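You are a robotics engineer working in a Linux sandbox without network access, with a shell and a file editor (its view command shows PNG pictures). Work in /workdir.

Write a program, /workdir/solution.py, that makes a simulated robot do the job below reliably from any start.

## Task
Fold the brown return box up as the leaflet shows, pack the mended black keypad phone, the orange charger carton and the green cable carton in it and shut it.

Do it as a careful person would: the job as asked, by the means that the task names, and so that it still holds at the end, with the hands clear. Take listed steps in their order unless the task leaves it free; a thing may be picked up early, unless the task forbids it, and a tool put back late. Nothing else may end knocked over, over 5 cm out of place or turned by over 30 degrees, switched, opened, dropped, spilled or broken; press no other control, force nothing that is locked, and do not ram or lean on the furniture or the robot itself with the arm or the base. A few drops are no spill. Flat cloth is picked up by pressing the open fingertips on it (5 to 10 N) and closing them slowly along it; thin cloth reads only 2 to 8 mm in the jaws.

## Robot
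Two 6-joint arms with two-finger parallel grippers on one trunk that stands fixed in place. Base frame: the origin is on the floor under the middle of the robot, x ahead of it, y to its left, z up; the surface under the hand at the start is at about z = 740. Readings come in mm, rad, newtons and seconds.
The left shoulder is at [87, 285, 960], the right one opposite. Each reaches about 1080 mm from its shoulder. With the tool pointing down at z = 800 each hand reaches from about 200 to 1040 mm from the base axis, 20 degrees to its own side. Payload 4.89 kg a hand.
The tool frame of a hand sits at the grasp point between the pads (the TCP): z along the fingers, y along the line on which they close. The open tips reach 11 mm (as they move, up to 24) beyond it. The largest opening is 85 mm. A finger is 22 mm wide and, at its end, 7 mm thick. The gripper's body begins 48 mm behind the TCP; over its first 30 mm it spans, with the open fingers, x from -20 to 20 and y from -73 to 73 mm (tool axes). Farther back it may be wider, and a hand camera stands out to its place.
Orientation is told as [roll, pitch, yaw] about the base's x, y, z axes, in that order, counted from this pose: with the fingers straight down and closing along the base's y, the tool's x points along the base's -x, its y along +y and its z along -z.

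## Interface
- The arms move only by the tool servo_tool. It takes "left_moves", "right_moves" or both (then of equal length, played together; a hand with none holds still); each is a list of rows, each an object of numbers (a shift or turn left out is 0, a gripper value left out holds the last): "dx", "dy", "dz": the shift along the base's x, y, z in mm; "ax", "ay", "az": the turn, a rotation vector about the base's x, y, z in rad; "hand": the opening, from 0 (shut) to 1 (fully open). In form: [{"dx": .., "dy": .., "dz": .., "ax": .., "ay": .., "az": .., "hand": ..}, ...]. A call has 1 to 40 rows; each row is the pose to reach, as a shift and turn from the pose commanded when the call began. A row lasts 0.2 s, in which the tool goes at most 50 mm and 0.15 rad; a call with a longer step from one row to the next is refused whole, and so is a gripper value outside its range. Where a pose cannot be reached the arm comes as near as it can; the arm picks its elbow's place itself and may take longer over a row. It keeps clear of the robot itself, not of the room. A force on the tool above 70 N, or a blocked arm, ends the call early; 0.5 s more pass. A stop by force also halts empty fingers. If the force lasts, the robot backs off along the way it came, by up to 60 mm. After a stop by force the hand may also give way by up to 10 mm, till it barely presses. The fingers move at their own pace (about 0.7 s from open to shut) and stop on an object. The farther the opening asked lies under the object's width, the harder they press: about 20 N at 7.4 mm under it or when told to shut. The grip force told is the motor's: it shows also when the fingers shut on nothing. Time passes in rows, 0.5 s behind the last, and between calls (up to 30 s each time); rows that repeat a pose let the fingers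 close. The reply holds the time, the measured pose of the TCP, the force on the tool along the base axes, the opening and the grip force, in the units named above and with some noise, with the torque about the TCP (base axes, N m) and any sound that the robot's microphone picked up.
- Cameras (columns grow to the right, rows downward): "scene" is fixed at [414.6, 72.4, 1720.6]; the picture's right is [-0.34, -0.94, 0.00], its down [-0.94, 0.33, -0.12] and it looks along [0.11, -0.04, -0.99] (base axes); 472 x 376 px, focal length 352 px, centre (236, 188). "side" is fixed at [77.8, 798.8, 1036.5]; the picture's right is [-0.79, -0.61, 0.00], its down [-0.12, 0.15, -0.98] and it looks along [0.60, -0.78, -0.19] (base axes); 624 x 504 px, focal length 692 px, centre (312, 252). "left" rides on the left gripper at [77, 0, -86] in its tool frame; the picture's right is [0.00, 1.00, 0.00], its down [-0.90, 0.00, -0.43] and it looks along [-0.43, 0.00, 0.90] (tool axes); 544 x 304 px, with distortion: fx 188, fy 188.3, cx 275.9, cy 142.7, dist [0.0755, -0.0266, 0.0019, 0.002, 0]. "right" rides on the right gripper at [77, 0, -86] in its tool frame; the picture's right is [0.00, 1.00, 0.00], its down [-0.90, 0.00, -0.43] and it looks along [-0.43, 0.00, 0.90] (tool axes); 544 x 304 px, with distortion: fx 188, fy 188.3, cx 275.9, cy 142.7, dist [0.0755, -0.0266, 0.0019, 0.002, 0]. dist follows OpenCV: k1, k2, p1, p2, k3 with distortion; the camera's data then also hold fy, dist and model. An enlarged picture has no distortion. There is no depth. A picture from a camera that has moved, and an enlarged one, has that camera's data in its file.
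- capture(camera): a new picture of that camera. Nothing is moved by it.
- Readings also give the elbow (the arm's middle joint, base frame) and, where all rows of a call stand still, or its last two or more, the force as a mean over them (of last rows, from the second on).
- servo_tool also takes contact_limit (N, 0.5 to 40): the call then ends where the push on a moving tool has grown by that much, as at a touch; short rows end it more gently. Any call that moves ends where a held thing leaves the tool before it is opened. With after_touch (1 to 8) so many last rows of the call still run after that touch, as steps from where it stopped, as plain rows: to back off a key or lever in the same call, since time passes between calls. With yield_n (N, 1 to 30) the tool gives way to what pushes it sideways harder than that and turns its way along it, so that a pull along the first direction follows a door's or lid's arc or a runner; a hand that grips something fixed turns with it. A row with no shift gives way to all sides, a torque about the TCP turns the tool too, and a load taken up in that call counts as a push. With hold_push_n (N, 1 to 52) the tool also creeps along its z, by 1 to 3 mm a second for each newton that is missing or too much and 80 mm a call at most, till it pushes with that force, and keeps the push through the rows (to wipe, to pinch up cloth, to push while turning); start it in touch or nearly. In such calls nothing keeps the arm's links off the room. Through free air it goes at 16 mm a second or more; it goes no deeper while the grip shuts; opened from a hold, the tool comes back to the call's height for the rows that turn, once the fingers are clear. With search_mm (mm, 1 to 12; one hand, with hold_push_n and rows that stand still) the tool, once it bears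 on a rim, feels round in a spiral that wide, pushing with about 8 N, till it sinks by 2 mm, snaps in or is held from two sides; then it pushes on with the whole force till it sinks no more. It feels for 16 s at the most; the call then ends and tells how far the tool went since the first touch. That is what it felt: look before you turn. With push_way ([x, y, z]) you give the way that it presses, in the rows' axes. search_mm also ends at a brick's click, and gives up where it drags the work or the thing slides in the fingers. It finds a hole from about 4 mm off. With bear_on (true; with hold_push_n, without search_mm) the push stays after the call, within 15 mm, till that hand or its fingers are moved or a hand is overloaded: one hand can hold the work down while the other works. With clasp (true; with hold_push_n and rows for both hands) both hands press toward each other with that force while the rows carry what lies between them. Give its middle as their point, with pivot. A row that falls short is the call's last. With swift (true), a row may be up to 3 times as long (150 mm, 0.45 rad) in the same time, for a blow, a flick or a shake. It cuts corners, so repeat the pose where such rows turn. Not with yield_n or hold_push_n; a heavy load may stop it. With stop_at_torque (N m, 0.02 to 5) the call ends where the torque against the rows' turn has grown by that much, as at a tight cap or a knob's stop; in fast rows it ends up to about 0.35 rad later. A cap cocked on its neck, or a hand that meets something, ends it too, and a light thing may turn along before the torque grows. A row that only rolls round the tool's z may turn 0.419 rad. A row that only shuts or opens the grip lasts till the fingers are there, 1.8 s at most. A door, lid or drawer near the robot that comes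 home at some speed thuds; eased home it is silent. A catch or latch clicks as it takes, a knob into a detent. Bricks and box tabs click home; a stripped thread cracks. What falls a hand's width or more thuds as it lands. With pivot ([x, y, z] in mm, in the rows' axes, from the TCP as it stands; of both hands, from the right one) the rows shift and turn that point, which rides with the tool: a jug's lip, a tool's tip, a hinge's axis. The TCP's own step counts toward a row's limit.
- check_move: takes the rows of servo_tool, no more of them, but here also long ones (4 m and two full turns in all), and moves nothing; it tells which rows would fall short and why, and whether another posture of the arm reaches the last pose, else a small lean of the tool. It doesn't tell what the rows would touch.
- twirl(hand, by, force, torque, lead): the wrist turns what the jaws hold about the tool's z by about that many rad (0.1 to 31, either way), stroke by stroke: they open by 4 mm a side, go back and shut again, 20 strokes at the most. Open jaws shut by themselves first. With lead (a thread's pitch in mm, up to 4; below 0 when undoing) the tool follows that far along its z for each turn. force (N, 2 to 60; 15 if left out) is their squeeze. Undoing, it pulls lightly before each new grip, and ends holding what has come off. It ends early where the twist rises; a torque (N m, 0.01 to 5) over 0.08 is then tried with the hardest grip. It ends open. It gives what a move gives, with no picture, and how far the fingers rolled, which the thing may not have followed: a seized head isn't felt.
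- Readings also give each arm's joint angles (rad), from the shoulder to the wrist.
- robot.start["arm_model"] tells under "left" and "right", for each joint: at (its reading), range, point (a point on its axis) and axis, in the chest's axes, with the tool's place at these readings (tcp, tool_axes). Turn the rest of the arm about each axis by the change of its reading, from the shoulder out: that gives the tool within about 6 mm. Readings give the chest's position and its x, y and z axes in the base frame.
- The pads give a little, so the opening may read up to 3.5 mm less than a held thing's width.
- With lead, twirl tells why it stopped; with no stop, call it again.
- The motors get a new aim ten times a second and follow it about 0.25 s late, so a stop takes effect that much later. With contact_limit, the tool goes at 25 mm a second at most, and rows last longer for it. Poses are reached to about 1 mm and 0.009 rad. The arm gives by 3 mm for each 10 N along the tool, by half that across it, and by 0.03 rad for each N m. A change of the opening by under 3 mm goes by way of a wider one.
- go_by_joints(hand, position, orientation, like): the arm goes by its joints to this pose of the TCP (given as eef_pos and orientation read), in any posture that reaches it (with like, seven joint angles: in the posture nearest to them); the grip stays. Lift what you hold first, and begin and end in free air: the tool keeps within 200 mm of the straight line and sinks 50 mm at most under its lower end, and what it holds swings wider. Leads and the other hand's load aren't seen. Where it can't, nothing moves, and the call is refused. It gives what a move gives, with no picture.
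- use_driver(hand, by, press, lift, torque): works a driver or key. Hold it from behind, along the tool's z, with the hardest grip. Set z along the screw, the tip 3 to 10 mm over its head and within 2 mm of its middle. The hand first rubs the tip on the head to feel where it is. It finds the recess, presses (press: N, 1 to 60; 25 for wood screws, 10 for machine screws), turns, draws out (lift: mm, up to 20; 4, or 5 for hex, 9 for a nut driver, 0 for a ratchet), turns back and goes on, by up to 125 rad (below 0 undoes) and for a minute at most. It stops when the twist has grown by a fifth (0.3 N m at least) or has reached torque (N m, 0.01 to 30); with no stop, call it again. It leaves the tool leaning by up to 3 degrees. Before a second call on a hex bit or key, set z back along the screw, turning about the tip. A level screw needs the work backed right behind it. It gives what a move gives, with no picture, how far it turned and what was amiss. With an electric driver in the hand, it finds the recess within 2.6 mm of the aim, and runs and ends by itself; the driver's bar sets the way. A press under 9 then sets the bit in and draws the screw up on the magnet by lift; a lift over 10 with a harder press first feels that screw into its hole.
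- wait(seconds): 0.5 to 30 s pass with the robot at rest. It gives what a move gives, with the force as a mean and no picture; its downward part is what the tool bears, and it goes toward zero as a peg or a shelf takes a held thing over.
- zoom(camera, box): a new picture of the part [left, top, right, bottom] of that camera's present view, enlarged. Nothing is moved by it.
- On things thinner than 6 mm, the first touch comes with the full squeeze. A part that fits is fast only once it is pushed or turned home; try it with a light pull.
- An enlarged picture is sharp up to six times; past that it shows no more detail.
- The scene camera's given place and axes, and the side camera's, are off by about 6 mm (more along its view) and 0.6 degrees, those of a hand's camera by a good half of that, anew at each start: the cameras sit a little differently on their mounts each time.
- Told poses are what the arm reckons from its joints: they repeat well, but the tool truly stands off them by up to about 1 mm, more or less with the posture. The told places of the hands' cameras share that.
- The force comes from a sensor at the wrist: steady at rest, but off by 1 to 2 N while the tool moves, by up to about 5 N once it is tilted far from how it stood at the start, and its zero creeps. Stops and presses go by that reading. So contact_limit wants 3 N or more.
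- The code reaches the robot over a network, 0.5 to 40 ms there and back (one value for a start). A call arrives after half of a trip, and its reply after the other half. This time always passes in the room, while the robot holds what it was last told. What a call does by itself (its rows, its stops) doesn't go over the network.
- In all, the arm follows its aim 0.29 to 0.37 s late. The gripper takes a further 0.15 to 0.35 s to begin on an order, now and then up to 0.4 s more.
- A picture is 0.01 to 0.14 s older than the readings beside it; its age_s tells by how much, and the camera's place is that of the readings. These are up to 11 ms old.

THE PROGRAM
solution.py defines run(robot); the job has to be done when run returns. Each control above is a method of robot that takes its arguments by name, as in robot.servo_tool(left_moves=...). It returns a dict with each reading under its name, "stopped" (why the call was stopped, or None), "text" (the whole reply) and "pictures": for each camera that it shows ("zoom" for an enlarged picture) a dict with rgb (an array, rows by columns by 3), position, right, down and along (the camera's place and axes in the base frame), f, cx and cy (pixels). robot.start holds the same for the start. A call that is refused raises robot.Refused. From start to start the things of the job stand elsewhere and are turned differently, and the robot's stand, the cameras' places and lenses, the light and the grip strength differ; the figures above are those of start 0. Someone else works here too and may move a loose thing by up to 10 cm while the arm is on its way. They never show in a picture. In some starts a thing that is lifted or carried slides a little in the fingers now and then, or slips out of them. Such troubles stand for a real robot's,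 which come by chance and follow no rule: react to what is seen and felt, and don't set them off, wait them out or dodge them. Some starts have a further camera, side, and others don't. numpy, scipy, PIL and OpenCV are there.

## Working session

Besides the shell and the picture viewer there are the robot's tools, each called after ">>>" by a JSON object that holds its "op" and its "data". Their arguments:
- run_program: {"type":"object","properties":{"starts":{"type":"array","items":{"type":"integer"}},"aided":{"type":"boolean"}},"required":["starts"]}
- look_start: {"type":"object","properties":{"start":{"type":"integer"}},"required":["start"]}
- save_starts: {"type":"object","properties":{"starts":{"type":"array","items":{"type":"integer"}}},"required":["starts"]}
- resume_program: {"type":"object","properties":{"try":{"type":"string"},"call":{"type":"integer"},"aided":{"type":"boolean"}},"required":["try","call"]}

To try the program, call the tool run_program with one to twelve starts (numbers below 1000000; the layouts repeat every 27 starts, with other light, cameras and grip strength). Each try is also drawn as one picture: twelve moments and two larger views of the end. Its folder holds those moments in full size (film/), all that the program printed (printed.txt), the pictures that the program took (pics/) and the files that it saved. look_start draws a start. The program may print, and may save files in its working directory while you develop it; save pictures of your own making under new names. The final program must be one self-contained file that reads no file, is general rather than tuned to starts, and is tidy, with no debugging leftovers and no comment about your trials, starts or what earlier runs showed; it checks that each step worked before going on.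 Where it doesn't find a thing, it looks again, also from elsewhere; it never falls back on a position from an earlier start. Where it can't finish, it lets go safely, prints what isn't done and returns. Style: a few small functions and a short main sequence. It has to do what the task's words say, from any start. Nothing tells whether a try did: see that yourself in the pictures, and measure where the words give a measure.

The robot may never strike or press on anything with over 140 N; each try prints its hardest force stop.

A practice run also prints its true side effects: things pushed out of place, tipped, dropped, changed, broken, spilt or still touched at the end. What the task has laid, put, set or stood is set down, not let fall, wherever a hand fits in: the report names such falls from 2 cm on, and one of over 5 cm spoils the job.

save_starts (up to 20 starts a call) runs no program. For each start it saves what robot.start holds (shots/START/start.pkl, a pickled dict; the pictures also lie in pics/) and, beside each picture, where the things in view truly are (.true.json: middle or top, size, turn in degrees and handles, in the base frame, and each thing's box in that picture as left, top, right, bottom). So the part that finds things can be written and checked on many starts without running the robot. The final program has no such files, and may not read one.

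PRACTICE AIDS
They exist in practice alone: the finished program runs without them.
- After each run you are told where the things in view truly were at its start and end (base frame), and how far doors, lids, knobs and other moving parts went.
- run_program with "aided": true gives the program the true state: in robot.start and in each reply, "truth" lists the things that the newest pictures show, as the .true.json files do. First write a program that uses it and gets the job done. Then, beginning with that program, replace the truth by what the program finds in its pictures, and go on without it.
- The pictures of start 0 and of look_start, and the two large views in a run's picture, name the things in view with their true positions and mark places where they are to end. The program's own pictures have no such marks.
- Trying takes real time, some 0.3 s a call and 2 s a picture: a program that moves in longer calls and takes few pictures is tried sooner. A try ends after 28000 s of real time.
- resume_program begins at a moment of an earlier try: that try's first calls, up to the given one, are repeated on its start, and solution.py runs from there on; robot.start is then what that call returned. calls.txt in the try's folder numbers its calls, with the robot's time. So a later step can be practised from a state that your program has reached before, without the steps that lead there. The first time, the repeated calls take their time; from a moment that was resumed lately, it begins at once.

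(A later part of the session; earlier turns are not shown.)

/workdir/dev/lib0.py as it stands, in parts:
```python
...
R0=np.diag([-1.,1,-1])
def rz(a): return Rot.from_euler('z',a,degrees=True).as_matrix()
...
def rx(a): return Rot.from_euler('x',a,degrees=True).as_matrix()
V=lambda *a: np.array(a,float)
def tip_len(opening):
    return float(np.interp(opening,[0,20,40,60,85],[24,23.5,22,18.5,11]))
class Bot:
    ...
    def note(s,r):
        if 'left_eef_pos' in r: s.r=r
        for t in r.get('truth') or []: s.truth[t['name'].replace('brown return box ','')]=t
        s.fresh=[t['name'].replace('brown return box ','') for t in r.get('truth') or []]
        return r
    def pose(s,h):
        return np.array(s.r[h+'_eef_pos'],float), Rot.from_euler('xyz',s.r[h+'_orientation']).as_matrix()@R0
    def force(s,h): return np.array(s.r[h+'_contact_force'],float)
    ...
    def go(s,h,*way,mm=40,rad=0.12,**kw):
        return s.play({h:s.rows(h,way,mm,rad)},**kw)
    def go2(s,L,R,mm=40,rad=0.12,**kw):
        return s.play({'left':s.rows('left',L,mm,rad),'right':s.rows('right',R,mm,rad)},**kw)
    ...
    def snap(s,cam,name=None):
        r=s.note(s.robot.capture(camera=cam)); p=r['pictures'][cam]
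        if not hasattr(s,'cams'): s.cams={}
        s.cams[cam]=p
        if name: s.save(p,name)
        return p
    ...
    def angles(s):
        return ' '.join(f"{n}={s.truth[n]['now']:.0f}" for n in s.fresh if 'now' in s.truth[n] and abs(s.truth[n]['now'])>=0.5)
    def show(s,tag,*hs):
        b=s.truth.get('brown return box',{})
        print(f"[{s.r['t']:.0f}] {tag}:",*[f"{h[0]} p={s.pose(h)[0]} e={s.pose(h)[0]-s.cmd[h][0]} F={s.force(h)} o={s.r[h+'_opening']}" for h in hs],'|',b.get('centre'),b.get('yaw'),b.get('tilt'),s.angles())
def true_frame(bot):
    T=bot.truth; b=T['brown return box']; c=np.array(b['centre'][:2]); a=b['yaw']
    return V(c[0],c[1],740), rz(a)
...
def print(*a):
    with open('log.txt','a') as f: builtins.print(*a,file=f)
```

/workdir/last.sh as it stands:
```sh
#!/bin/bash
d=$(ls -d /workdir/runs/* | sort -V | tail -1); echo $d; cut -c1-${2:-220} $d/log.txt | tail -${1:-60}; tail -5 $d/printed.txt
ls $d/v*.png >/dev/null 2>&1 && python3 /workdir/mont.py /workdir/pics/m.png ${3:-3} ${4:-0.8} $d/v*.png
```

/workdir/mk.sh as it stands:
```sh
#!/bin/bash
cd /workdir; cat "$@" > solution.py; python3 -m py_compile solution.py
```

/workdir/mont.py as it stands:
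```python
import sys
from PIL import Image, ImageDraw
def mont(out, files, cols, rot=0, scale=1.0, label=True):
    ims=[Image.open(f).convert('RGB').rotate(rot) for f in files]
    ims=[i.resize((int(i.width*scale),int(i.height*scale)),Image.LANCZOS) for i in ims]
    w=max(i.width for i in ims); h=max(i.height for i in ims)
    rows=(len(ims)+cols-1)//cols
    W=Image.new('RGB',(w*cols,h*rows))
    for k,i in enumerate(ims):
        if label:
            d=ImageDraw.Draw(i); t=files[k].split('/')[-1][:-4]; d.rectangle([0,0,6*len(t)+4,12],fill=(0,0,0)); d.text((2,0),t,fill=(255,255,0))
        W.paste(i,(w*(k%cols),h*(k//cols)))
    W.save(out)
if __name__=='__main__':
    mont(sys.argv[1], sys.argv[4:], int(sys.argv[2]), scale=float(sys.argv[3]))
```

```bash
cd /workdir; ./last.sh 100 | grep -v stopped
```

```text
/workdir/runs/007_start24
[5] hold: l p=[529.3  91.6 765.5] e=[ 0.2 -0.4  5.9] F=[-4.7  1.3 13.9] o=0.0 | [524.0, 34.0, 741.0] -95.0 0 
pad3 table at tip z 0.2 [0.  0.4 0.4]
   u 147 [147.    0.3  -0. ] [ 0.4 -0.8  2.1] 0.0 [524.0, 34.0, 741.0]
   u 145 [144.9  -0.4   0.2] [0.1 0.4 0. ] 0.0 [524.0, 34.0, 741.0]
   u 144 [144.5   0.    0.1] [ 0.8 -0.9  2.4] 0.0 [524.0, 34.0, 741.0]
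   u 143 [143.4   0.4  -0. ] [0.9 0.2 0.7] 0.0 [524.0, 34.0, 741.0]
   u 142 [142.9   0.5  -0.1] [ 3.4 -0.2  2.5] -0.0 [524.0, 34.0, 741.0]
   u 141 [141.8   0.5   0.2] [2.6 0.  1.1] 0.0 [524.0, 35.0, 741.0]
   a 3 [141.6  -0.5   1.9] [ 2.5  0.4 -0.5] 2.1
   a 6 [141.3  -0.1   4.3] [ 3.   0.3 -0.6] 3.8
   a 10 [140.9   0.3   7.2] [ 2.1 -0.1 -0.8] 4.5
   a 15 [140.3   0.5  11.4] [ 4.4 -0.  -1.2] 6.7
   a 20 [139.5   0.7  14.8] [ 4.7 -0.1 -1.4] 8.1
   released 0.0
pad8 table at tip z 0.6 [-0.1  0.8  0.7]
   u 147 [147.1   0.7   0.5] [-0.1 -0.   0.2] 0.0 [525.0, 36.0, 741.0]
   u 145 [145.    0.1   0.8] [0.1 0.1 0.5] 0.0 [525.0, 36.0, 741.0]
   u 144 [144.    0.6   0.6] [0.3 0.9 2.4] 0.0 [525.0, 36.0, 741.0]
   u 143 [142.3   0.4   0.5] [ 0.3 -0.1  1. ] 0.0 [525.0, 36.0, 741.0]
   u 142 [142.3   0.6   0.6] [-0.5 -0.7  0.4] 0.0 [525.0, 36.0, 741.0]
   u 141 [141.1   0.4   0.6] [-0.1  0.1  0.5] 0.0 [525.0, 36.0, 741.0]
   a 3 [141.1   0.6   2.9] [-0.5  0.5  0.3] 0.3
   a 6 [141.2   0.5   4.9] [-0.5 -0.2  0.6] 0.3
   a 10 [140.6  -0.2   7.8] [-0.5 -0.   0.5] 0.3
   a 15 [140.2   0.5  11.7] [-0.5  0.3 -0.2] 0.3
   a 20 [138.2  -0.4  15.7] [-0.8  0.3  0.2] 0.3
   released 0.3
pad20 table at tip z 1.4 [0.3 1.7 1.7]
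   u 147 [146.8   0.2   1.9] [-0.3  0.1  2.2] 0.3 [525.0, 36.0, 741.0]
   u 145 [145.3   0.4   1.8] [ 0.4 -1.   3.8] 0.3 [525.0, 36.0, 741.0]
   u 144 [144.1   0.6   1.8] [ 0.3 -0.6  3.5] 0.3 [525.0, 36.0, 741.0]
   u 143 [143.2   0.5   1.7] [0.  0.  2.9] 0.3 [525.0, 36.0, 741.0]
   u 142 [142.2   0.8   1.9] [ 0.7 -0.9  3.3] 0.3 [525.0, 36.0, 741.0]
   u 141 [141.3   0.8   1.6] [ 0.5 -1.3  3.4] 0.3 [525.0, 36.0, 741.0]
   a 3 [140.7  -0.1   3.7] [-1.4 -0.5  0.4] 0.5
   a 6 [140.8  -0.2   6.1] [-1.7  0.2  0.3] 0.5
   a 10 [140.3   0.7   9.1] [-1.7 -0.8  0.1] 0.5
   a 15 [139.5  -0.2  13.1] [-1.5 -0.5  0.3] 0.5
   a 20 [137.8  -0.   16.3] [-1.5 -0.2  0.4] 0.5
   released 0.5
shut0 table at tip z -0.1 [0.1 0.  0.3]
   u 147 [146.9   0.2   0.1] [0.3 0.1 0. ] 0.5 [525.0, 36.0, 741.0]
   u 145 [145.6  -0.    0. ] [0.1 0.2 0.1] 0.5 [525.0, 36.0, 741.0]
   u 144 [144.2   0.2   0. ] [-0.1  0.3 -0.2] 0.5 [525.0, 36.0, 741.0]
   u 143 [143.3  -0.4   0.1] [0.2 0.6 0.1] 0.5 [525.0, 36.0, 741.0]
   u 142 [142.6   0.3   0. ] [ 0.3  0.4 -0.1] 0.5 [525.0, 36.0, 741.0]
   u 141 [141.1   0.4  -0.1] [ 0.   0.6 -0.2] 0.5 [525.0, 36.0, 741.0]
   a 3 [141.1   0.2   2. ] [ 0.3  0.5 -0.2] 0.5
   a 6 [141.1   0.3   4.1] [ 0.1  0.9 -0.7] 0.5
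   a 10 [140.3  -0.4   7.2] [0.2 0.4 0. ] 0.5
   a 15 [139.7   0.6  11.4] [-0.   0.3  0.2] 0.5
   a 20 [138.1   0.5  15.2] [ 0.2  0.4 -0.3] 0.5
   released 0.5
side0 table at tip z 0.0 [0.6 0.2 0.1]
   u 147 [147.7  -0.1   0.1] [0.  0.6 0. ] 0.5 [525.0, 36.0, 741.0]
   u 145 [144.8   0.3   0. ] [-0.4  0.7 -0.2] 0.5 [525.0, 36.0, 741.0]
   u 144 [144.3  -0.1  -0.1] [-0.4  0.7 -0.1] 0.5 [525.0, 36.0, 741.0]
   u 143 [143.3   0.3   0.1] [-0.1  0.4 -0.1] 0.5 [525.0, 36.0, 741.0]
   u 142 [141.8   0.2  -0.1] [-0.   0.4 -0.2] 0.5 [525.0, 36.0, 741.0]
   u 141 [141.1  -0.3   0. ] [ 0.4  0.3 -0.2] 0.4 [525.0, 36.0, 741.0]
   a 3 [140.9  -0.5   1.9] [ 0.5  0.4 -0.2] 0.4
   a 6 [140.3   0.3   4.3] [0.2 0.9 0.2] 0.4
   a 10 [140.5   0.3   7.5] [ 0.1  0.6 -0.1] 0.4
   a 15 [139.7  -0.8  11.4] [ 0.7  0.2 -0.1] 0.4
   a 20 [138.1  -0.1  15.3] [0.2 0.2 0. ] 0.4
   released 0.4
shut30 table at tip z 5.7 [-0.6  2.1  1.3]
   u 147 [146.8  -0.4   5.7] [-1.9 -0.7  0.7] 0.4 [525.0, 36.0, 741.0]
   u 145 [145.5  -0.3   5.8] [-1.9 -0.7  1.1] 0.4 [525.0, 36.0, 741.0]
   u 144 [144.   -0.3   5.7] [-2.3 -0.8  1.1] 0.4 [525.0, 36.0, 741.0]
   u 143 [142.8  -0.2   5.5] [-2.3 -0.6  0.7] 0.4 [525.0, 36.0, 741.0]
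   u 142 [142.8  -0.2   5.5] [-2.2 -0.6  0.6] 0.4 [525.0, 36.0, 741.0]
   u 141 [141.1   0.1   5.7] [-2.1 -0.7  0.7] 0.4 [525.0, 36.0, 741.0]
   a 3 [141.5   0.1   7.8] [-2.3 -1.   0.7] 0.4
   a 6 [141.5  -0.1   9.9] [-2.2 -0.8  0.6] 0.4
   a 10 [139.9  -0.1  13.4] [-2.8 -1.   0.4] 0.4
   a 15 [139.4   0.5  16.6] [-2.4 -0.9  0.3] 0.4
   a 20 [138.6  -0.3  20.8] [-2.4 -0.7  0.2] 0.4
   released 0.4
```

```bash
cd /workdir; cat > dev/e3.py <<'EOF'
def run(robot):
    b=Bot(robot); b.cams=dict(robot.start['pictures'])
    O,B=true_frame(b)
    W=lambda u,v,z: O+B@V(u,v,z)
    BR=B@rz(90)
    RL=BR@rx(-35)@R0
    b.go2([(W(0,0,120)-RL[:,2]*24,RL,0)],[(W(220,0,150),BR@R0,85)])
    b.go('left',(W(-5,0,15)-RL[:,2]*24,RL,0))
    b.go('left',(W(-5,0,-3)-RL[:,2]*24,RL,0),mm=2)
    b.show('hold','left')
    def ang(): return b.truth['right side']['now']
    R=BR@rx(3)@R0; g=85; off=V(0,-42.5,11)
    tip=lambda p: p-R@off
    def log(t): print(t,B.T@(b.pose('right')[0]+R@off-O),B.T@b.force('right'),'L',B.T@b.force('left'),ang(),b.truth['right side']['pivot'],b.truth['brown return box']['tilt'])
    b.go('right',(tip(W(149,0,60)),R,g),(tip(W(149,0,8)),R))
    b.go('right',(tip(W(149,0,0)),R),mm=2)
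    b.snap('right')
    b.go('right',(tip(W(140,0,0)),R),mm=2); log('pre')
    def arc(a0,a1):
        for a in range(a0,a1+1,10):
            t=np.radians(a); r=43
            b.go('right',(tip(W(96.5+r*np.cos(t),0,r*np.sin(t))),R),mm=2); log(a)
    arc(5,55)
    b.snap('right','a55')
    z=33
    for umin in (115,105,97,85,75,65):
        b.go('right',(tip(W(umin,0,z)),R),mm=3); log(f'push{umin}')
        if umin in (97,65): b.snap('right',f'u{umin}')
        b.go('right',(tip(W(145,0,z)),R),mm=6); log('   released')
        z=30
    b.note(robot.wait(seconds=10)); log('10s')
    b.note(robot.wait(seconds=30)); log('40s')
    b.snap('right','end')
EOF
./mk.sh dev/lib0.py dev/e3.py
```

```text
(no output)
```

>>> {"op": "run_program", "data": {"starts": [24], "aided": true}}

```text
start 24: the program ran to its end; ended at 100 s after 31 calls; force stops 0; side effects: return box is still touched; picture: runs/008_start24/film.png
truly, at the start (base frame, mm): brown return box middle [524.0, 34.0, 741.0], turned -95.0 degrees; mended black keypad phone middle [507.0, -213.0, 748.0], turned -139.0 degrees; brown return box inside top [525.0, 34.0, 743.0], turned -95.0 degrees; orange charger carton middle [645.0, -195.0, 752.0], turned 56.0 degrees; green cable carton middle [777.0, -201.0, 749.0], turned -100.0 degrees; brown return box left side middle [535.0, 153.0, 741.0], turned to 0.0 degrees (shut 90.0, open 0.0); brown return box left back ear middle [619.0, 145.0, 741.0], turned to 0.0 degrees (shut 90.0, open 0.0); brown return box back wall middle [609.0, 26.0, 741.0], turned to -0.0 degrees (shut 90.0, open 0.0); brown return box left front ear middle [448.0, 161.0, 741.0], turned to -0.0 degrees (shut 90.0, open 0.0); yellow polishing cloth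 middle [503.0, -472.0, 760.0], its own corners [[578.0, -421.0, 741.0], [560.0, -513.0, 743.0], [438.0, -547.0, 741.0], [525.0, -409.0, 750.0]], 24% lying open; brown return box front wall middle [439.0, 41.0, 741.0], turned to -0.0 degrees (shut 90.0, open 0.0); brown return box left lid wing middle [701.0, 127.0, 741.0], turned to 0.0 degrees (shut 90.0, open 0.0); brown return box wall top middle [412.0, 44.0, 741.0], turned to -0.0 degrees (shut 90.0, open 0.0); brown return box lid middle [688.0, 19.0, 741.0], turned to -0.0 degrees (shut 90.0, open 0.0); brown return box inner wall middle [386.0, 46.0, 741.0], turned to -0.0 degrees (shut 90.0, open 0.0); green bench cloth middle [724.0, -476.0, 765.0], its own corners [[644.0, -461.0, 755.0], [642.0, -536.0, 745.0], [688.0, -518.0, 767.0], [749.0, -366.0, 741.0]], 22% lying open
truly, at the end (base frame, mm): brown return box middle [526.0, 35.0, 741.0], turned -95.0 degrees; mended black keypad phone middle [507.0, -213.0, 748.0], turned -139.0 degrees; brown return box inside top [528.0, 35.0, 743.0], turned -95.0 degrees; orange charger carton middle [645.0, -195.0, 752.0], turned 56.0 degrees; green cable carton middle [777.0, -201.0, 749.0], turned -100.0 degrees; brown return box right side middle [515.0, -82.0, 752.0], turned to 25.6 degrees (shut 90.0, open 0.0); brown return box front wall middle [441.0, 43.0, 742.0], turned to 0.0 degrees (shut 90.0, open 0.0); brown return box back wall middle [611.0, 28.0, 741.0], turned to 0.1 degrees (shut 90.0, open 0.0); brown return box right front ear middle [428.0, -74.0, 752.0], turned to -0.0 degrees (shut 90.0, open 0.0); brown return box right back ear middle [600.0, -89.0, 752.0], turned to 0.0 degrees (shut 90.0, open 0.0); brown return box left side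 middle [537.0, 155.0, 742.0], turned to 0.1 degrees (shut 90.0, open 0.0); brown return box wall top middle [414.0, 45.0, 742.0], turned to -0.0 degrees (shut 90.0, open 0.0); brown return box left back ear middle [621.0, 147.0, 742.0], turned to 0.1 degrees (shut 90.0, open 0.0); brown return box left front ear middle [450.0, 163.0, 742.0], turned to -0.0 degrees (shut 90.0, open 0.0); brown return box inner wall middle [388.0, 48.0, 742.0], turned to -0.0 degrees (shut 90.0, open 0.0); brown return box lid middle [691.0, 21.0, 741.0], turned to -0.0 degrees (shut 90.0, open 0.0)
truly, parts that move: brown return box left side turns from 90 (shut) to 0 (open) degrees: 0 at the start, 0 to 0.1 on the way, 0.1 at the end; brown return box left back ear turns from 90 (shut) to 0 (open) degrees: 0 at the start, 0 to 0.1 on the way, 0.1 at the end; brown return box back wall turns from 90 (shut) to 0 (open) degrees: -0 at the start, -0 to 0.1 on the way, 0.1 at the end; brown return box left front ear turns from 90 (shut) to 0 (open) degrees: -0 at the start, -0 to -0 on the way, -0 at the end; brown return box front wall turns from 90 (shut) to 0 (open) degrees: -0 at the start, -0 to -0 on the way, 0 at the end; brown return box left lid wing turns from 90 (shut) to 0 (open) degrees: 0 at the start, 0 to 0 on the way, 0 at the end; brown return box wall top turns from 90 (shut) to 0 (open) degrees: -0 at the start, -0 to -0 on the way, -0 at the end; brown return box lid turns from 90 (shut) to 0 (open) degrees: -0 at the start, -0.1 to -0 on the way, -0 at the end
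```

```bash
cd /workdir; ./last.sh 100 220 2 1
```

```text
/workdir/runs/008_start24
[6] hold: l p=[525.7  52.6 763.5] e=[ 0.1 -0.1  6.8] F=[-6.7  1.5 16.5] o=0.0 | [524.0, 34.0, 741.0] -95.0 0 
pre [142.6  -0.3   0.4] [ 8.   0.8 -0.1] L [-2.2 -5.7 16.4] 0.1 [515.0, -62.0, 741.0] 0
5 [141.9  -0.4   3.4] [ 8.9  0.9 -0.5] L [-3.2 -5.5 16. ] 4.0 [516.0, -62.0, 741.0] 0
15 [140.7  -0.2  10.2] [ 8.4  0.3 -0.9] L [-3.7 -5.6 15.9] 12.6 [516.0, -62.0, 741.0] 0
25 [138.   -0.3  17.9] [ 8.9  0.7 -0.2] L [-4.1 -5.1 16. ] 22.4 [516.0, -61.0, 741.0] 0
35 [134.6   0.1  24.4] [7.9 1.6 0.7] L [-3.8 -5.1 15.9] 31.5 [516.0, -61.0, 741.0] 0
45 [129.7   0.1  30.5] [8.7 0.9 2.9] L [-4.5 -5.2 16. ] 40.7 [516.0, -61.0, 741.0] 0
55 [123.2  -0.2  36.7] [7.7 1.4 4.9] L [-4.  -5.1 15.9] 51.8 [516.0, -61.0, 741.0] 0
push115 [119.2   0.1  38.6] [13.8 -3.4 15.7] L [-5.  -4.1 15.3] 57.8 [516.0, -61.0, 741.0] 0
   released [144.8  -0.9  33.2] [-0.3  0.1  0.2] L [-4.8 -5.3 16.4] 25.7 [516.0, -61.0, 741.0] 0
push105 [106.   -0.2  29.7] [2.7 0.8 1.2] L [-5.  -5.6 15. ] 25.7 [516.0, -61.0, 741.0] 0
   released [145.4  -0.8  29.7] [-0.5  0.7  0.3] L [-4.1 -4.8 15.3] 25.7 [516.0, -61.0, 741.0] 0
push97 [101.6   0.1  29.3] [15.  -0.4  1. ] L [-10.9  -3.8  13.1] 25.7 [516.0, -60.0, 741.0] 0
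   released [145.5  -0.2  30.3] [-0.4  0.5  0.3] L [-6.7 -3.7 15.9] 25.7 [516.0, -60.0, 741.0] 0
push85 [93.8  0.1 29.7] [30.5  1.7  2. ] L [-26.   -3.9  12.1] 25.7 [517.0, -56.0, 741.0] 0
   released [145.1  -0.6  29.9] [-0.4  0.3  0.2] L [-7.  -2.3 14.8] 25.7 [517.0, -60.0, 741.0] 0
push75 [87.   0.3 28.8] [43.6 -0.9  2.7] L [-40.4  -3.    7.3] 25.7 [518.0, -53.0, 741.0] 0
   released [145.2  -0.5  29.6] [-0.2  0.3  0.5] L [-7.6 -2.9 15.5] 25.7 [517.0, -60.0, 741.0] 0
push65 [80.4  1.2 28.9] [55.8  2.5  1.1] L [-54.3  -5.7   5.1] 25.7 [519.0, -50.0, 741.0] 0
   released [145.4  -0.8  29.5] [-0.7  0.3  0.2] L [-8.  -2.5 15.6] 25.7 [517.0, -60.0, 741.0] 0
10s [145.2  -0.9  29.5] [-0.3  0.1  0.2] L [-6.2 -2.6 15.5] 25.6 [517.0, -60.0, 741.0] 0
40s [145.2  -0.8  29.5] [0.2 0.4 0.2] L [-4.4 -2.3 15.4] 25.6 [517.0, -61.0, 741.0] 0
```

```bash
cd /workdir; cat > dev/e3.py <<'EOF'
def run(robot):
    b=Bot(robot); b.cams=dict(robot.start['pictures'])
    O,B=true_frame(b)
    W=lambda u,v,z: O+B@V(u,v,z)
    BR=B@rz(90)
    RL=BR@rx(-35)@R0
    b.go2([(W(0,0,120)-RL[:,2]*24,RL,0)],[(W(220,0,150),BR@R0,85)])
    b.go('left',(W(-30,0,15)-RL[:,2]*24,RL,0))
    b.go('left',(W(-30,0,-3)-RL[:,2]*24,RL,0),mm=2)
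    b.show('hold','left')
    def ang(): return b.truth['right side']['now']
    S=dict(R=BR@rx(3)@R0,g=85)
    off=lambda: V(0,-S['g']/2,tip_len(S['g']))
    tip=lambda p: (p-S['R']@off(),S['R'],S['g'])
    def log(t): print(t,B.T@(b.pose('right')[0]+S['R']@off()-O),B.T@b.force('right'),'L',B.T@b.force('left'),ang(),b.truth['right side']['pivot'],b.truth['brown return box']['tilt'])
    b.go('right',tip(W(149,0,60)),tip(W(149,0,8)))
    b.go('right',tip(W(149,0,0)),mm=2)
    b.snap('right')
    b.go('right',tip(W(140.5,0,0)),mm=2); log('pre')
    pol=lambda a,r: W(96.5+r*np.cos(np.radians(a)),0,r*np.sin(np.radians(a)))
    b.go('right',*[tip(pol(a,43.5)) for a in range(5,56,5)],mm=4); log(55)
    b.go('right',*[tip(pol(a,43.5-(a-55)*0.2)) for a in range(60,76,5)],mm=4); log(75)
    b.go('right',tip(W(103,0,30)),mm=3); log('down')
    S['R']=BR@rx(20)@R0
    b.go('right',tip(W(103,0,30)),mm=5,rad=0.05); log('tilt')
    for g in (70,55,40,30):
        S['g']=g; b.go('right',tip(W(103,0,30)),mm=5)
    log('narrow')
    for a in (90,105,120,135,150,165):
        b.go('right',*[tip(pol(x,38)+V(0,0,3)) for x in range(80,a+1,5)],mm=5); log(f'push{a}')
        if a in (120,150): b.snap('right',f'a{a}')
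        b.go('right',*[tip(pol(x,38)+V(0,0,3)) for x in range(a,74,-5)],tip(W(112,0,25)),tip(W(126,0,18)),mm=8); log('   released')
        b.go('right',tip(W(112,0,25)))
    b.go('right',tip(W(126,0,18)))
    b.note(robot.wait(seconds=10)); log('10s')
    b.note(robot.wait(seconds=30)); log('40s')
    b.snap('right','end')
EOF
./mk.sh dev/lib0.py dev/e3.py
```

```text
(no output)
```

>>> {"op": "run_program", "data": {"starts": [24], "aided": true}}

```text
start 24: the program ran to its end; ended at 112 s after 39 calls; force stops 0; side effects: return box is still touched; return box right side is still touched; picture: runs/009_start24/film.png
truly, at the start (base frame, mm): brown return box middle [524.0, 34.0, 741.0], turned -95.0 degrees; mended black keypad phone middle [507.0, -213.0, 748.0], turned -139.0 degrees; brown return box inside top [525.0, 34.0, 743.0], turned -95.0 degrees; orange charger carton middle [645.0, -195.0, 752.0], turned 56.0 degrees; green cable carton middle [777.0, -201.0, 749.0], turned -100.0 degrees; brown return box left side middle [535.0, 153.0, 741.0], turned to 0.0 degrees (shut 90.0, open 0.0); brown return box left back ear middle [619.0, 145.0, 741.0], turned to 0.0 degrees (shut 90.0, open 0.0); brown return box back wall middle [609.0, 26.0, 741.0], turned to -0.0 degrees (shut 90.0, open 0.0); brown return box left front ear middle [448.0, 161.0, 741.0], turned to -0.0 degrees (shut 90.0, open 0.0); yellow polishing cloth middle [503.0, -472.0, 760.0], its own corners [[578.0, -421.0, 741.0], [560.0, -513.0, 743.0], [438.0, -547.0, 741.0], [525.0, -409.0, 750.0]], 24% lying open; brown return box front wall middle [439.0, 41.0, 741.0], turned to -0.0 degrees (shut 90.0, open 0.0); brown return box left lid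 wing middle [701.0, 127.0, 741.0], turned to 0.0 degrees (shut 90.0, open 0.0); brown return box wall top middle [412.0, 44.0, 741.0], turned to -0.0 degrees (shut 90.0, open 0.0); brown return box lid middle [688.0, 19.0, 741.0], turned to -0.0 degrees (shut 90.0, open 0.0); brown return box inner wall middle [386.0, 46.0, 741.0], turned to -0.0 degrees (shut 90.0, open 0.0); green bench cloth middle [724.0, -476.0, 765.0], its own corners [[644.0, -461.0, 755.0], [642.0, -536.0, 745.0], [688.0, -518.0, 767.0], [749.0, -366.0, 741.0]], 22% lying open
truly, at the end (base frame, mm): brown return box middle [525.0, 34.0, 741.0], turned -95.0 degrees; mended black keypad phone middle [507.0, -213.0, 748.0], turned -139.0 degrees; brown return box inside top [526.0, 33.0, 743.0], turned -95.0 degrees; orange charger carton middle [645.0, -195.0, 752.0], turned 56.0 degrees; green cable carton middle [777.0, -201.0, 749.0], turned -100.0 degrees; brown return box right side middle [516.0, -67.0, 765.0], turned to 78.9 degrees (shut 90.0, open 0.0); brown return box left side middle [535.0, 153.0, 742.0], turned to 0.1 degrees (shut 90.0, open 0.0); brown return box right back ear middle [596.0, -86.0, 762.0], turned to -26.6 degrees (shut 90.0, open 0.0); brown return box right front ear middle [431.0, -72.0, 762.0], turned to -25.1 degrees (shut 90.0, open 0.0); brown return box back wall middle [610.0, 26.0, 741.0], turned to 0.1 degrees (shut 90.0, open 0.0); brown return box front wall middle [440.0, 41.0, 742.0], turned to -0.0 degrees (shut 90.0, open 0.0); brown return box left back ear middle [620.0, 146.0, 742.0], turned to 0.1 degrees (shut 90.0, open 0.0); brown return box left front ear middle [448.0, 161.0, 742.0], turned to -0.0 degrees (shut 90.0, open 0.0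); brown return box wall top middle [413.0, 43.0, 742.0], turned to -0.0 degrees (shut 90.0, open 0.0); brown return box inner wall middle [387.0, 46.0, 742.0], turned to -0.0 degrees (shut 90.0, open 0.0); brown return box lid middle [689.0, 19.0, 742.0], turned to -0.1 degrees (shut 90.0, open 0.0)
truly, parts that move: brown return box left side turns from 90 (shut) to 0 (open) degrees: 0 at the start, 0 to 0.1 on the way, 0.1 at the end; brown return box left back ear turns from 90 (shut) to 0 (open) degrees: 0 at the start, 0 to 0.1 on the way, 0.1 at the end; brown return box back wall turns from 90 (shut) to 0 (open) degrees: -0 at the start, -0 to 0.2 on the way, 0.1 at the end; brown return box left front ear turns from 90 (shut) to 0 (open) degrees: -0 at the start, -0 to -0 on the way, -0 at the end; brown return box front wall turns from 90 (shut) to 0 (open) degrees: -0 at the start, -0 to -0 on the way, -0 at the end; brown return box left lid wing turns from 90 (shut) to 0 (open) degrees: 0 at the start, 0 to 0 on the way, 0 at the end; brown return box wall top turns from 90 (shut) to 0 (open) degrees: -0 at the start, -0 to -0 on the way, -0 at the end; brown return box lid turns from 90 (shut) to 0 (open) degrees: -0 at the start, -0.1 to -0 on the way, -0.1 at the end
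```

```bash
cd /workdir; ./last.sh 100 220 3 0.8
```

```text
/workdir/runs/009_start24
[6] hold: l p=[527.8  77.1 763.5] e=[-0.  -0.5  6.8] F=[-6.4  2.1 17.6] o=0.0 | [524.0, 34.0, 741.0] -95.0 0 
pre [142.8  -0.5  -0.1] [ 8.2  0.5 -0.1] L [-2.1 -5.5 17.3] 0.1 [515.0, -62.0, 741.0] 0
55 [123.8  -0.3  37. ] [7.6 0.7 4. ] L [-3.5 -4.6 17. ] 52.3 [516.0, -62.0, 741.0] 0
75 [109.8   0.1  43.8] [ 8.5 -2.1 14.8] L [-3.4 -4.  16.4] 71.8 [516.0, -62.0, 741.0] 0
down [103.7   0.3  29.8] [1.7 1.  1.5] L [-3.6 -5.3 17.1] 81.7 [516.0, -62.0, 741.0] 0
tilt [103.2  -0.7  29.9] [ 0.1  0.8 -1.1] L [-3.7 -5.5 17.3] 77.3 [516.0, -62.0, 741.0] 0
narrow [103.5  -0.3  30.2] [0.9 0.3 1.3] L [-3.9 -5.2 17.1] 77.1 [516.0, -62.0, 741.0] 0
push90 [97.3 -0.2 41. ] [ 1.9 -0.6  0. ] L [-3.8 -5.  16.9] 89.3 [516.0, -62.0, 741.0] 0
   released [125.7  -1.   18. ] [-1.5 -0.5  0.6] L [-3.9 -4.8 16.9] 45.4 [516.0, -62.0, 741.0] 0
push105 [87.4 -0.4 40.5] [ 1.8 -1.1  0.5] L [-3.1 -5.1 16.3] 103.4 [516.0, -62.0, 741.0] 0
   released [126.1  -0.1  17.9] [-1.4 -0.3  0.9] L [-3.5 -5.2 16.4] 51.9 [516.0, -62.0, 741.0] 0
push120 [78.4 -0.3 37.1] [ 0.4 -0.5  3. ] L [-2.7 -4.5 16.3] 117.6 [516.0, -62.0, 741.0] 0
   released [126.2  -0.5  18.2] [-1.6 -0.8  0.3] L [-3.1 -3.8 16.7] 60.0 [516.0, -62.0, 741.0] 0
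push135 [69.8 -0.3 31.1] [0.2 1.  3.3] L [-2.6 -3.8 17. ] 133.1 [516.0, -62.0, 741.0] 0
   released [126.7  -0.6  18. ] [-1.6 -0.6  0.6] L [-3. -4. 17.] 68.4 [516.0, -62.0, 741.0] 0
push150 [66.  -0.1 26.4] [ 4.3 -1.8 11. ] L [-2.9 -3.4 16. ] 141.9 [516.0, -62.0, 741.0] 0
   released [126.4  -0.8  18.2] [-2.  -0.3  0.8] L [-3.  -4.2 17. ] 76.6 [516.0, -62.0, 741.0] 0
push165 [64.1 -0.1 20.6] [11.3 -3.9 20.2] L [-2.8 -2.6 15.8] 150.2 [516.0, -62.0, 741.0] 0
   released [125.5  -0.3  19. ] [-4.5 -0.2  2.5] L [-2.2 -3.3 17. ] 79.3 [516.0, -62.0, 742.0] 0
10s [126.2  -0.1  18.9] [-4.6  1.3  2.4] L [-1.3 -3.2 16.8] 79.0 [516.0, -62.0, 741.0] 0
40s [126.4  -0.3  18.8] [-3.7  0.9  2.5] L [-1.3 -2.9 17. ] 78.9 [516.0, -63.0, 741.0] 0
```

```bash
cd /workdir; sed -n 14,20p runs/009_start24/calls.txt; cat > dev/e4.py <<'EOF'
def run(robot):
    t0=time.time()
    b=Bot(robot); b.snap('right')
    O,B=V(525,34,740),rz(-95)
    W=lambda u,v,z: O+B@V(u,v,z)
    BR=B@rz(90)
    def ang(): return b.truth['right side']['now']
    S=dict(R=BR@rx(20)@R0,g=30)
    off=lambda: V(0,-S['g']/2,tip_len(S['g']))
    tip=lambda p: (p-S['R']@off(),S['R'],S['g'])
    def log(t): print(t,B.T@(b.pose('right')[0]+S['R']@off()-O),B.T@b.force('right'),b.angles(),round(time.time()-t0))
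    pol=lambda a,r: W(96.5+r*np.cos(np.radians(a)),0,r*np.sin(np.radians(a))+3)
    def out(a):
        b.go('right',*[tip(pol(x,38)) for x in range(a,74,-5)],tip(W(112,0,25)),tip(W(124,0,18)),mm=8); log('   released')
    def push(a):
        b.go('right',tip(W(112,0,25)),*[tip(pol(x,38)) for x in range(80,a+1,5)],mm=5); log(f'push{a}')
    push(120); out(120)
    push(120)
    for t in (1,3,10,20):
        b.note(robot.wait(seconds=t)); log(f'hold{t}')
    out(120)
    b.note(robot.wait(seconds=10)); log('after 10')
    for k in range(2): push(120); out(120)
    push(140); out(140)
    # bend back
    for a in (50,30,15):
        u=96.5+40*np.cos(np.radians(a))+30; z=40*np.sin(np.radians(a))-8
        b.go('right',tip(W(u,0,max(z,4))),mm=4); log(f'back{a}')
        b.go('right',tip(W(130,0,20)),tip(W(122,0,18)) if a==50 else tip(W(130,0,14)),mm=6); log('   released')
EOF
./mk.sh dev/lib0.py dev/e4.py
```

```text
14 21.2 s servo_tool
15 22.9 s servo_tool
16 24.5 s servo_tool
17 26.7 s servo_tool
18 27.6 s servo_tool
19 30.0 s servo_tool
20 32.9 s servo_tool
```

>>> {"op": "resume_program", "data": {"try": "009_start24", "call": 16, "aided": true}}

```text
start 24: the program ran to its end; ended at 122 s after 22 calls; force stops 0; side effects: return box is still touched; picture: runs/010_start24/film.png
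truly, at the start (base frame, mm): brown return box middle [524.0, 34.0, 741.0], turned -95.0 degrees; mended black keypad phone middle [507.0, -213.0, 748.0], turned -139.0 degrees; brown return box inside top [525.0, 34.0, 743.0], turned -95.0 degrees; orange charger carton middle [645.0, -195.0, 752.0], turned 56.0 degrees; green cable carton middle [777.0, -201.0, 749.0], turned -100.0 degrees; brown return box left side middle [535.0, 153.0, 741.0], turned to 0.0 degrees (shut 90.0, open 0.0); brown return box left back ear middle [619.0, 145.0, 741.0], turned to 0.0 degrees (shut 90.0, open 0.0); brown return box back wall middle [609.0, 26.0, 741.0], turned to -0.0 degrees (shut 90.0, open 0.0); brown return box left front ear middle [448.0, 161.0, 741.0], turned to -0.0 degrees (shut 90.0, open 0.0); yellow polishing cloth middle [503.0, -472.0, 760.0], its own corners [[578.0, -421.0, 741.0], [560.0, -513.0, 743.0], [438.0, -547.0, 741.0], [525.0, -409.0, 750.0]], 24% lying open; brown return box front wall middle [439.0, 41.0, 741.0], turned to -0.0 degrees (shut 90.0, open 0.0); brown return box left lid wing middle [701.0, 127.0, 741.0], turned to 0.0 degrees (shut 90.0, open 0.0); brown return box wall top middle [412.0, 44.0, 741.0], turned to -0.0 degrees (shut 90.0, open 0.0); brown return box lid middle [688.0, 19.0, 741.0], turned to -0.0 degrees (shut 90.0, open 0.0); brown return box inner wall middle [386.0, 46.0, 741.0], turned to -0.0 degrees (shut 90.0, open 0.0); green bench cloth middle [724.0, -476.0, 765.0], its own corners [[644.0, -461.0, 755.0], [642.0, -536.0, 745.0], [688.0, -518.0, 767.0], [749.0, -366.0, 741.0]], 22% lying open
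truly, at the end (base frame, mm): brown return box middle [525.0, 34.0, 741.0], turned -95.0 degrees; mended black keypad phone middle [507.0, -213.0, 748.0], turned -139.0 degrees; brown return box inside top [526.0, 34.0, 743.0], turned -95.0 degrees; orange charger carton middle [645.0, -195.0, 752.0], turned 56.0 degrees; green cable carton middle [777.0, -201.0, 749.0], turned -100.0 degrees; brown return box right side middle [514.0, -79.0, 757.0], turned to 42.3 degrees (shut 90.0, open 0.0); brown return box left side middle [536.0, 154.0, 742.0], turned to 0.1 degrees (shut 90.0, open 0.0); brown return box right back ear middle [599.0, -87.0, 757.0], turned to -1.0 degrees (shut 90.0, open 0.0); brown return box right front ear middle [427.0, -72.0, 757.0], turned to -1.0 degrees (shut 90.0, open 0.0); brown return box back wall middle [610.0, 27.0, 741.0], turned to 0.1 degrees (shut 90.0, open 0.0); brown return box front wall middle [440.0, 42.0, 741.0], turned to 0.0 degrees (shut 90.0, open 0.0); brown return box left back ear middle [620.0, 146.0, 742.0], turned to 0.1 degrees (shut 90.0, open 0.0); brown return box left front ear middle [448.0, 162.0, 742.0], turned to 0.0 degrees (shut 90.0, open 0.0); brown return box wall top middle [413.0, 44.0, 742.0], turned to -0.0 degrees (shut 90.0, open 0.0); brown return box inner wall middle [387.0, 47.0, 742.0], turned to -0.0 degrees (shut 90.0, open 0.0); brown return box lid middle [689.0, 19.0, 742.0], turned to -0.1 degrees (shut 90.0, open 0.0)
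truly, parts that move: brown return box left side turns from 90 (shut) to 0 (open) degrees: 0 at the start, 0 to 0.1 on the way, 0.1 at the end; brown return box left back ear turns from 90 (shut) to 0 (open) degrees: 0 at the start, 0 to 0.1 on the way, 0.1 at the end; brown return box back wall turns from 90 (shut) to 0 (open) degrees: -0 at the start, -0 to 0.2 on the way, 0.1 at the end; brown return box left front ear turns from 90 (shut) to 0 (open) degrees: -0 at the start, -0 to -0 on the way, 0 at the end; brown return box front wall turns from 90 (shut) to 0 (open) degrees: -0 at the start, -0 to -0 on the way, 0 at the end; brown return box left lid wing turns from 90 (shut) to 0 (open) degrees: 0 at the start, 0 to 0 on the way, 0 at the end; brown return box wall top turns from 90 (shut) to 0 (open) degrees: -0 at the start, -0 to -0 on the way, -0 at the end; brown return box lid turns from 90 (shut) to 0 (open) degrees: -0 at the start, -0.1 to -0 on the way, -0.1 at the end
```

```bash
cd /workdir; ./last.sh 100 220 3 0.8
```

```text
/workdir/runs/010_start24
push120 [77.1  0.2 36.4] [1.6 0.1 1.7] right side=120 8
   released [123.3  -0.1  18.1] [-1.6 -0.2  0.9] right side=60 15
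push120 [77.2  0.2 36.9] [ 0.8 -0.   1.7] right side=119 22
hold1 [77.   0.2 36.8] [0.8 0.2 1.4] right side=120 24
hold3 [77.   0.2 36.8] [0.8 0.2 1.3] right side=120 30
hold10 [77.   0.2 36.8] [0.6 0.3 1.5] right side=120 46
hold20 [77.   0.2 36.8] [0.6 0.5 1.6] right side=120 81
   released [123.2   0.3  18.3] [-2.  -0.3  0.7] right side=71 87
after 10 [123.1   0.3  18.2] [-2.1 -0.3  0.1] right side=71 102
push120 [77.2 -0.  36.5] [ 0.5 -0.9  2.9] right side=120 108
   released [123.2   0.2  18.6] [-1.5  0.3  0.7] right side=71 115
push120 [77.  -0.1 36.5] [0.4 0.1 2.8] right side=120 121
   released [123.1  -0.1  18.4] [-1.3 -0.   0.2] right side=71 127
push140 [67.8 -0.  29.6] [ 1.8 -1.7  6. ] right side=137 right back ear=-4 right front ear=-4 135
   released [123.5   0.1  18.5] [-2.1 -0.3  0.6] right side=76 right back ear=-1 right front ear=-1 143
back50 [151.6  -0.2  22.2] [-2.6 -0.7  0.8] right side=47 right back ear=-1 right front ear=-1 149
   released [120.9   0.2  18.1] [-1.5 -0.5 -0.1] right side=60 right back ear=-1 right front ear=-1 152
back30 [160.4  -0.1  11.9] [-2.4 -0.4  1.5] right side=29 right back ear=-1 right front ear=-1 157
   released [129.6  -0.1  14.3] [-1.6 -0.5  0.5] right side=55 right back ear=-1 right front ear=-1 161
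back15 [164.8   0.    4.4] [-2.9 -1.2  1.2] right side=17 right back ear=-1 right front ear=-1 167
   released [129.1  -0.2  14.5] [-1.7  0.3  0.5] right side=42 right back ear=-1 right front ear=-1 171
```

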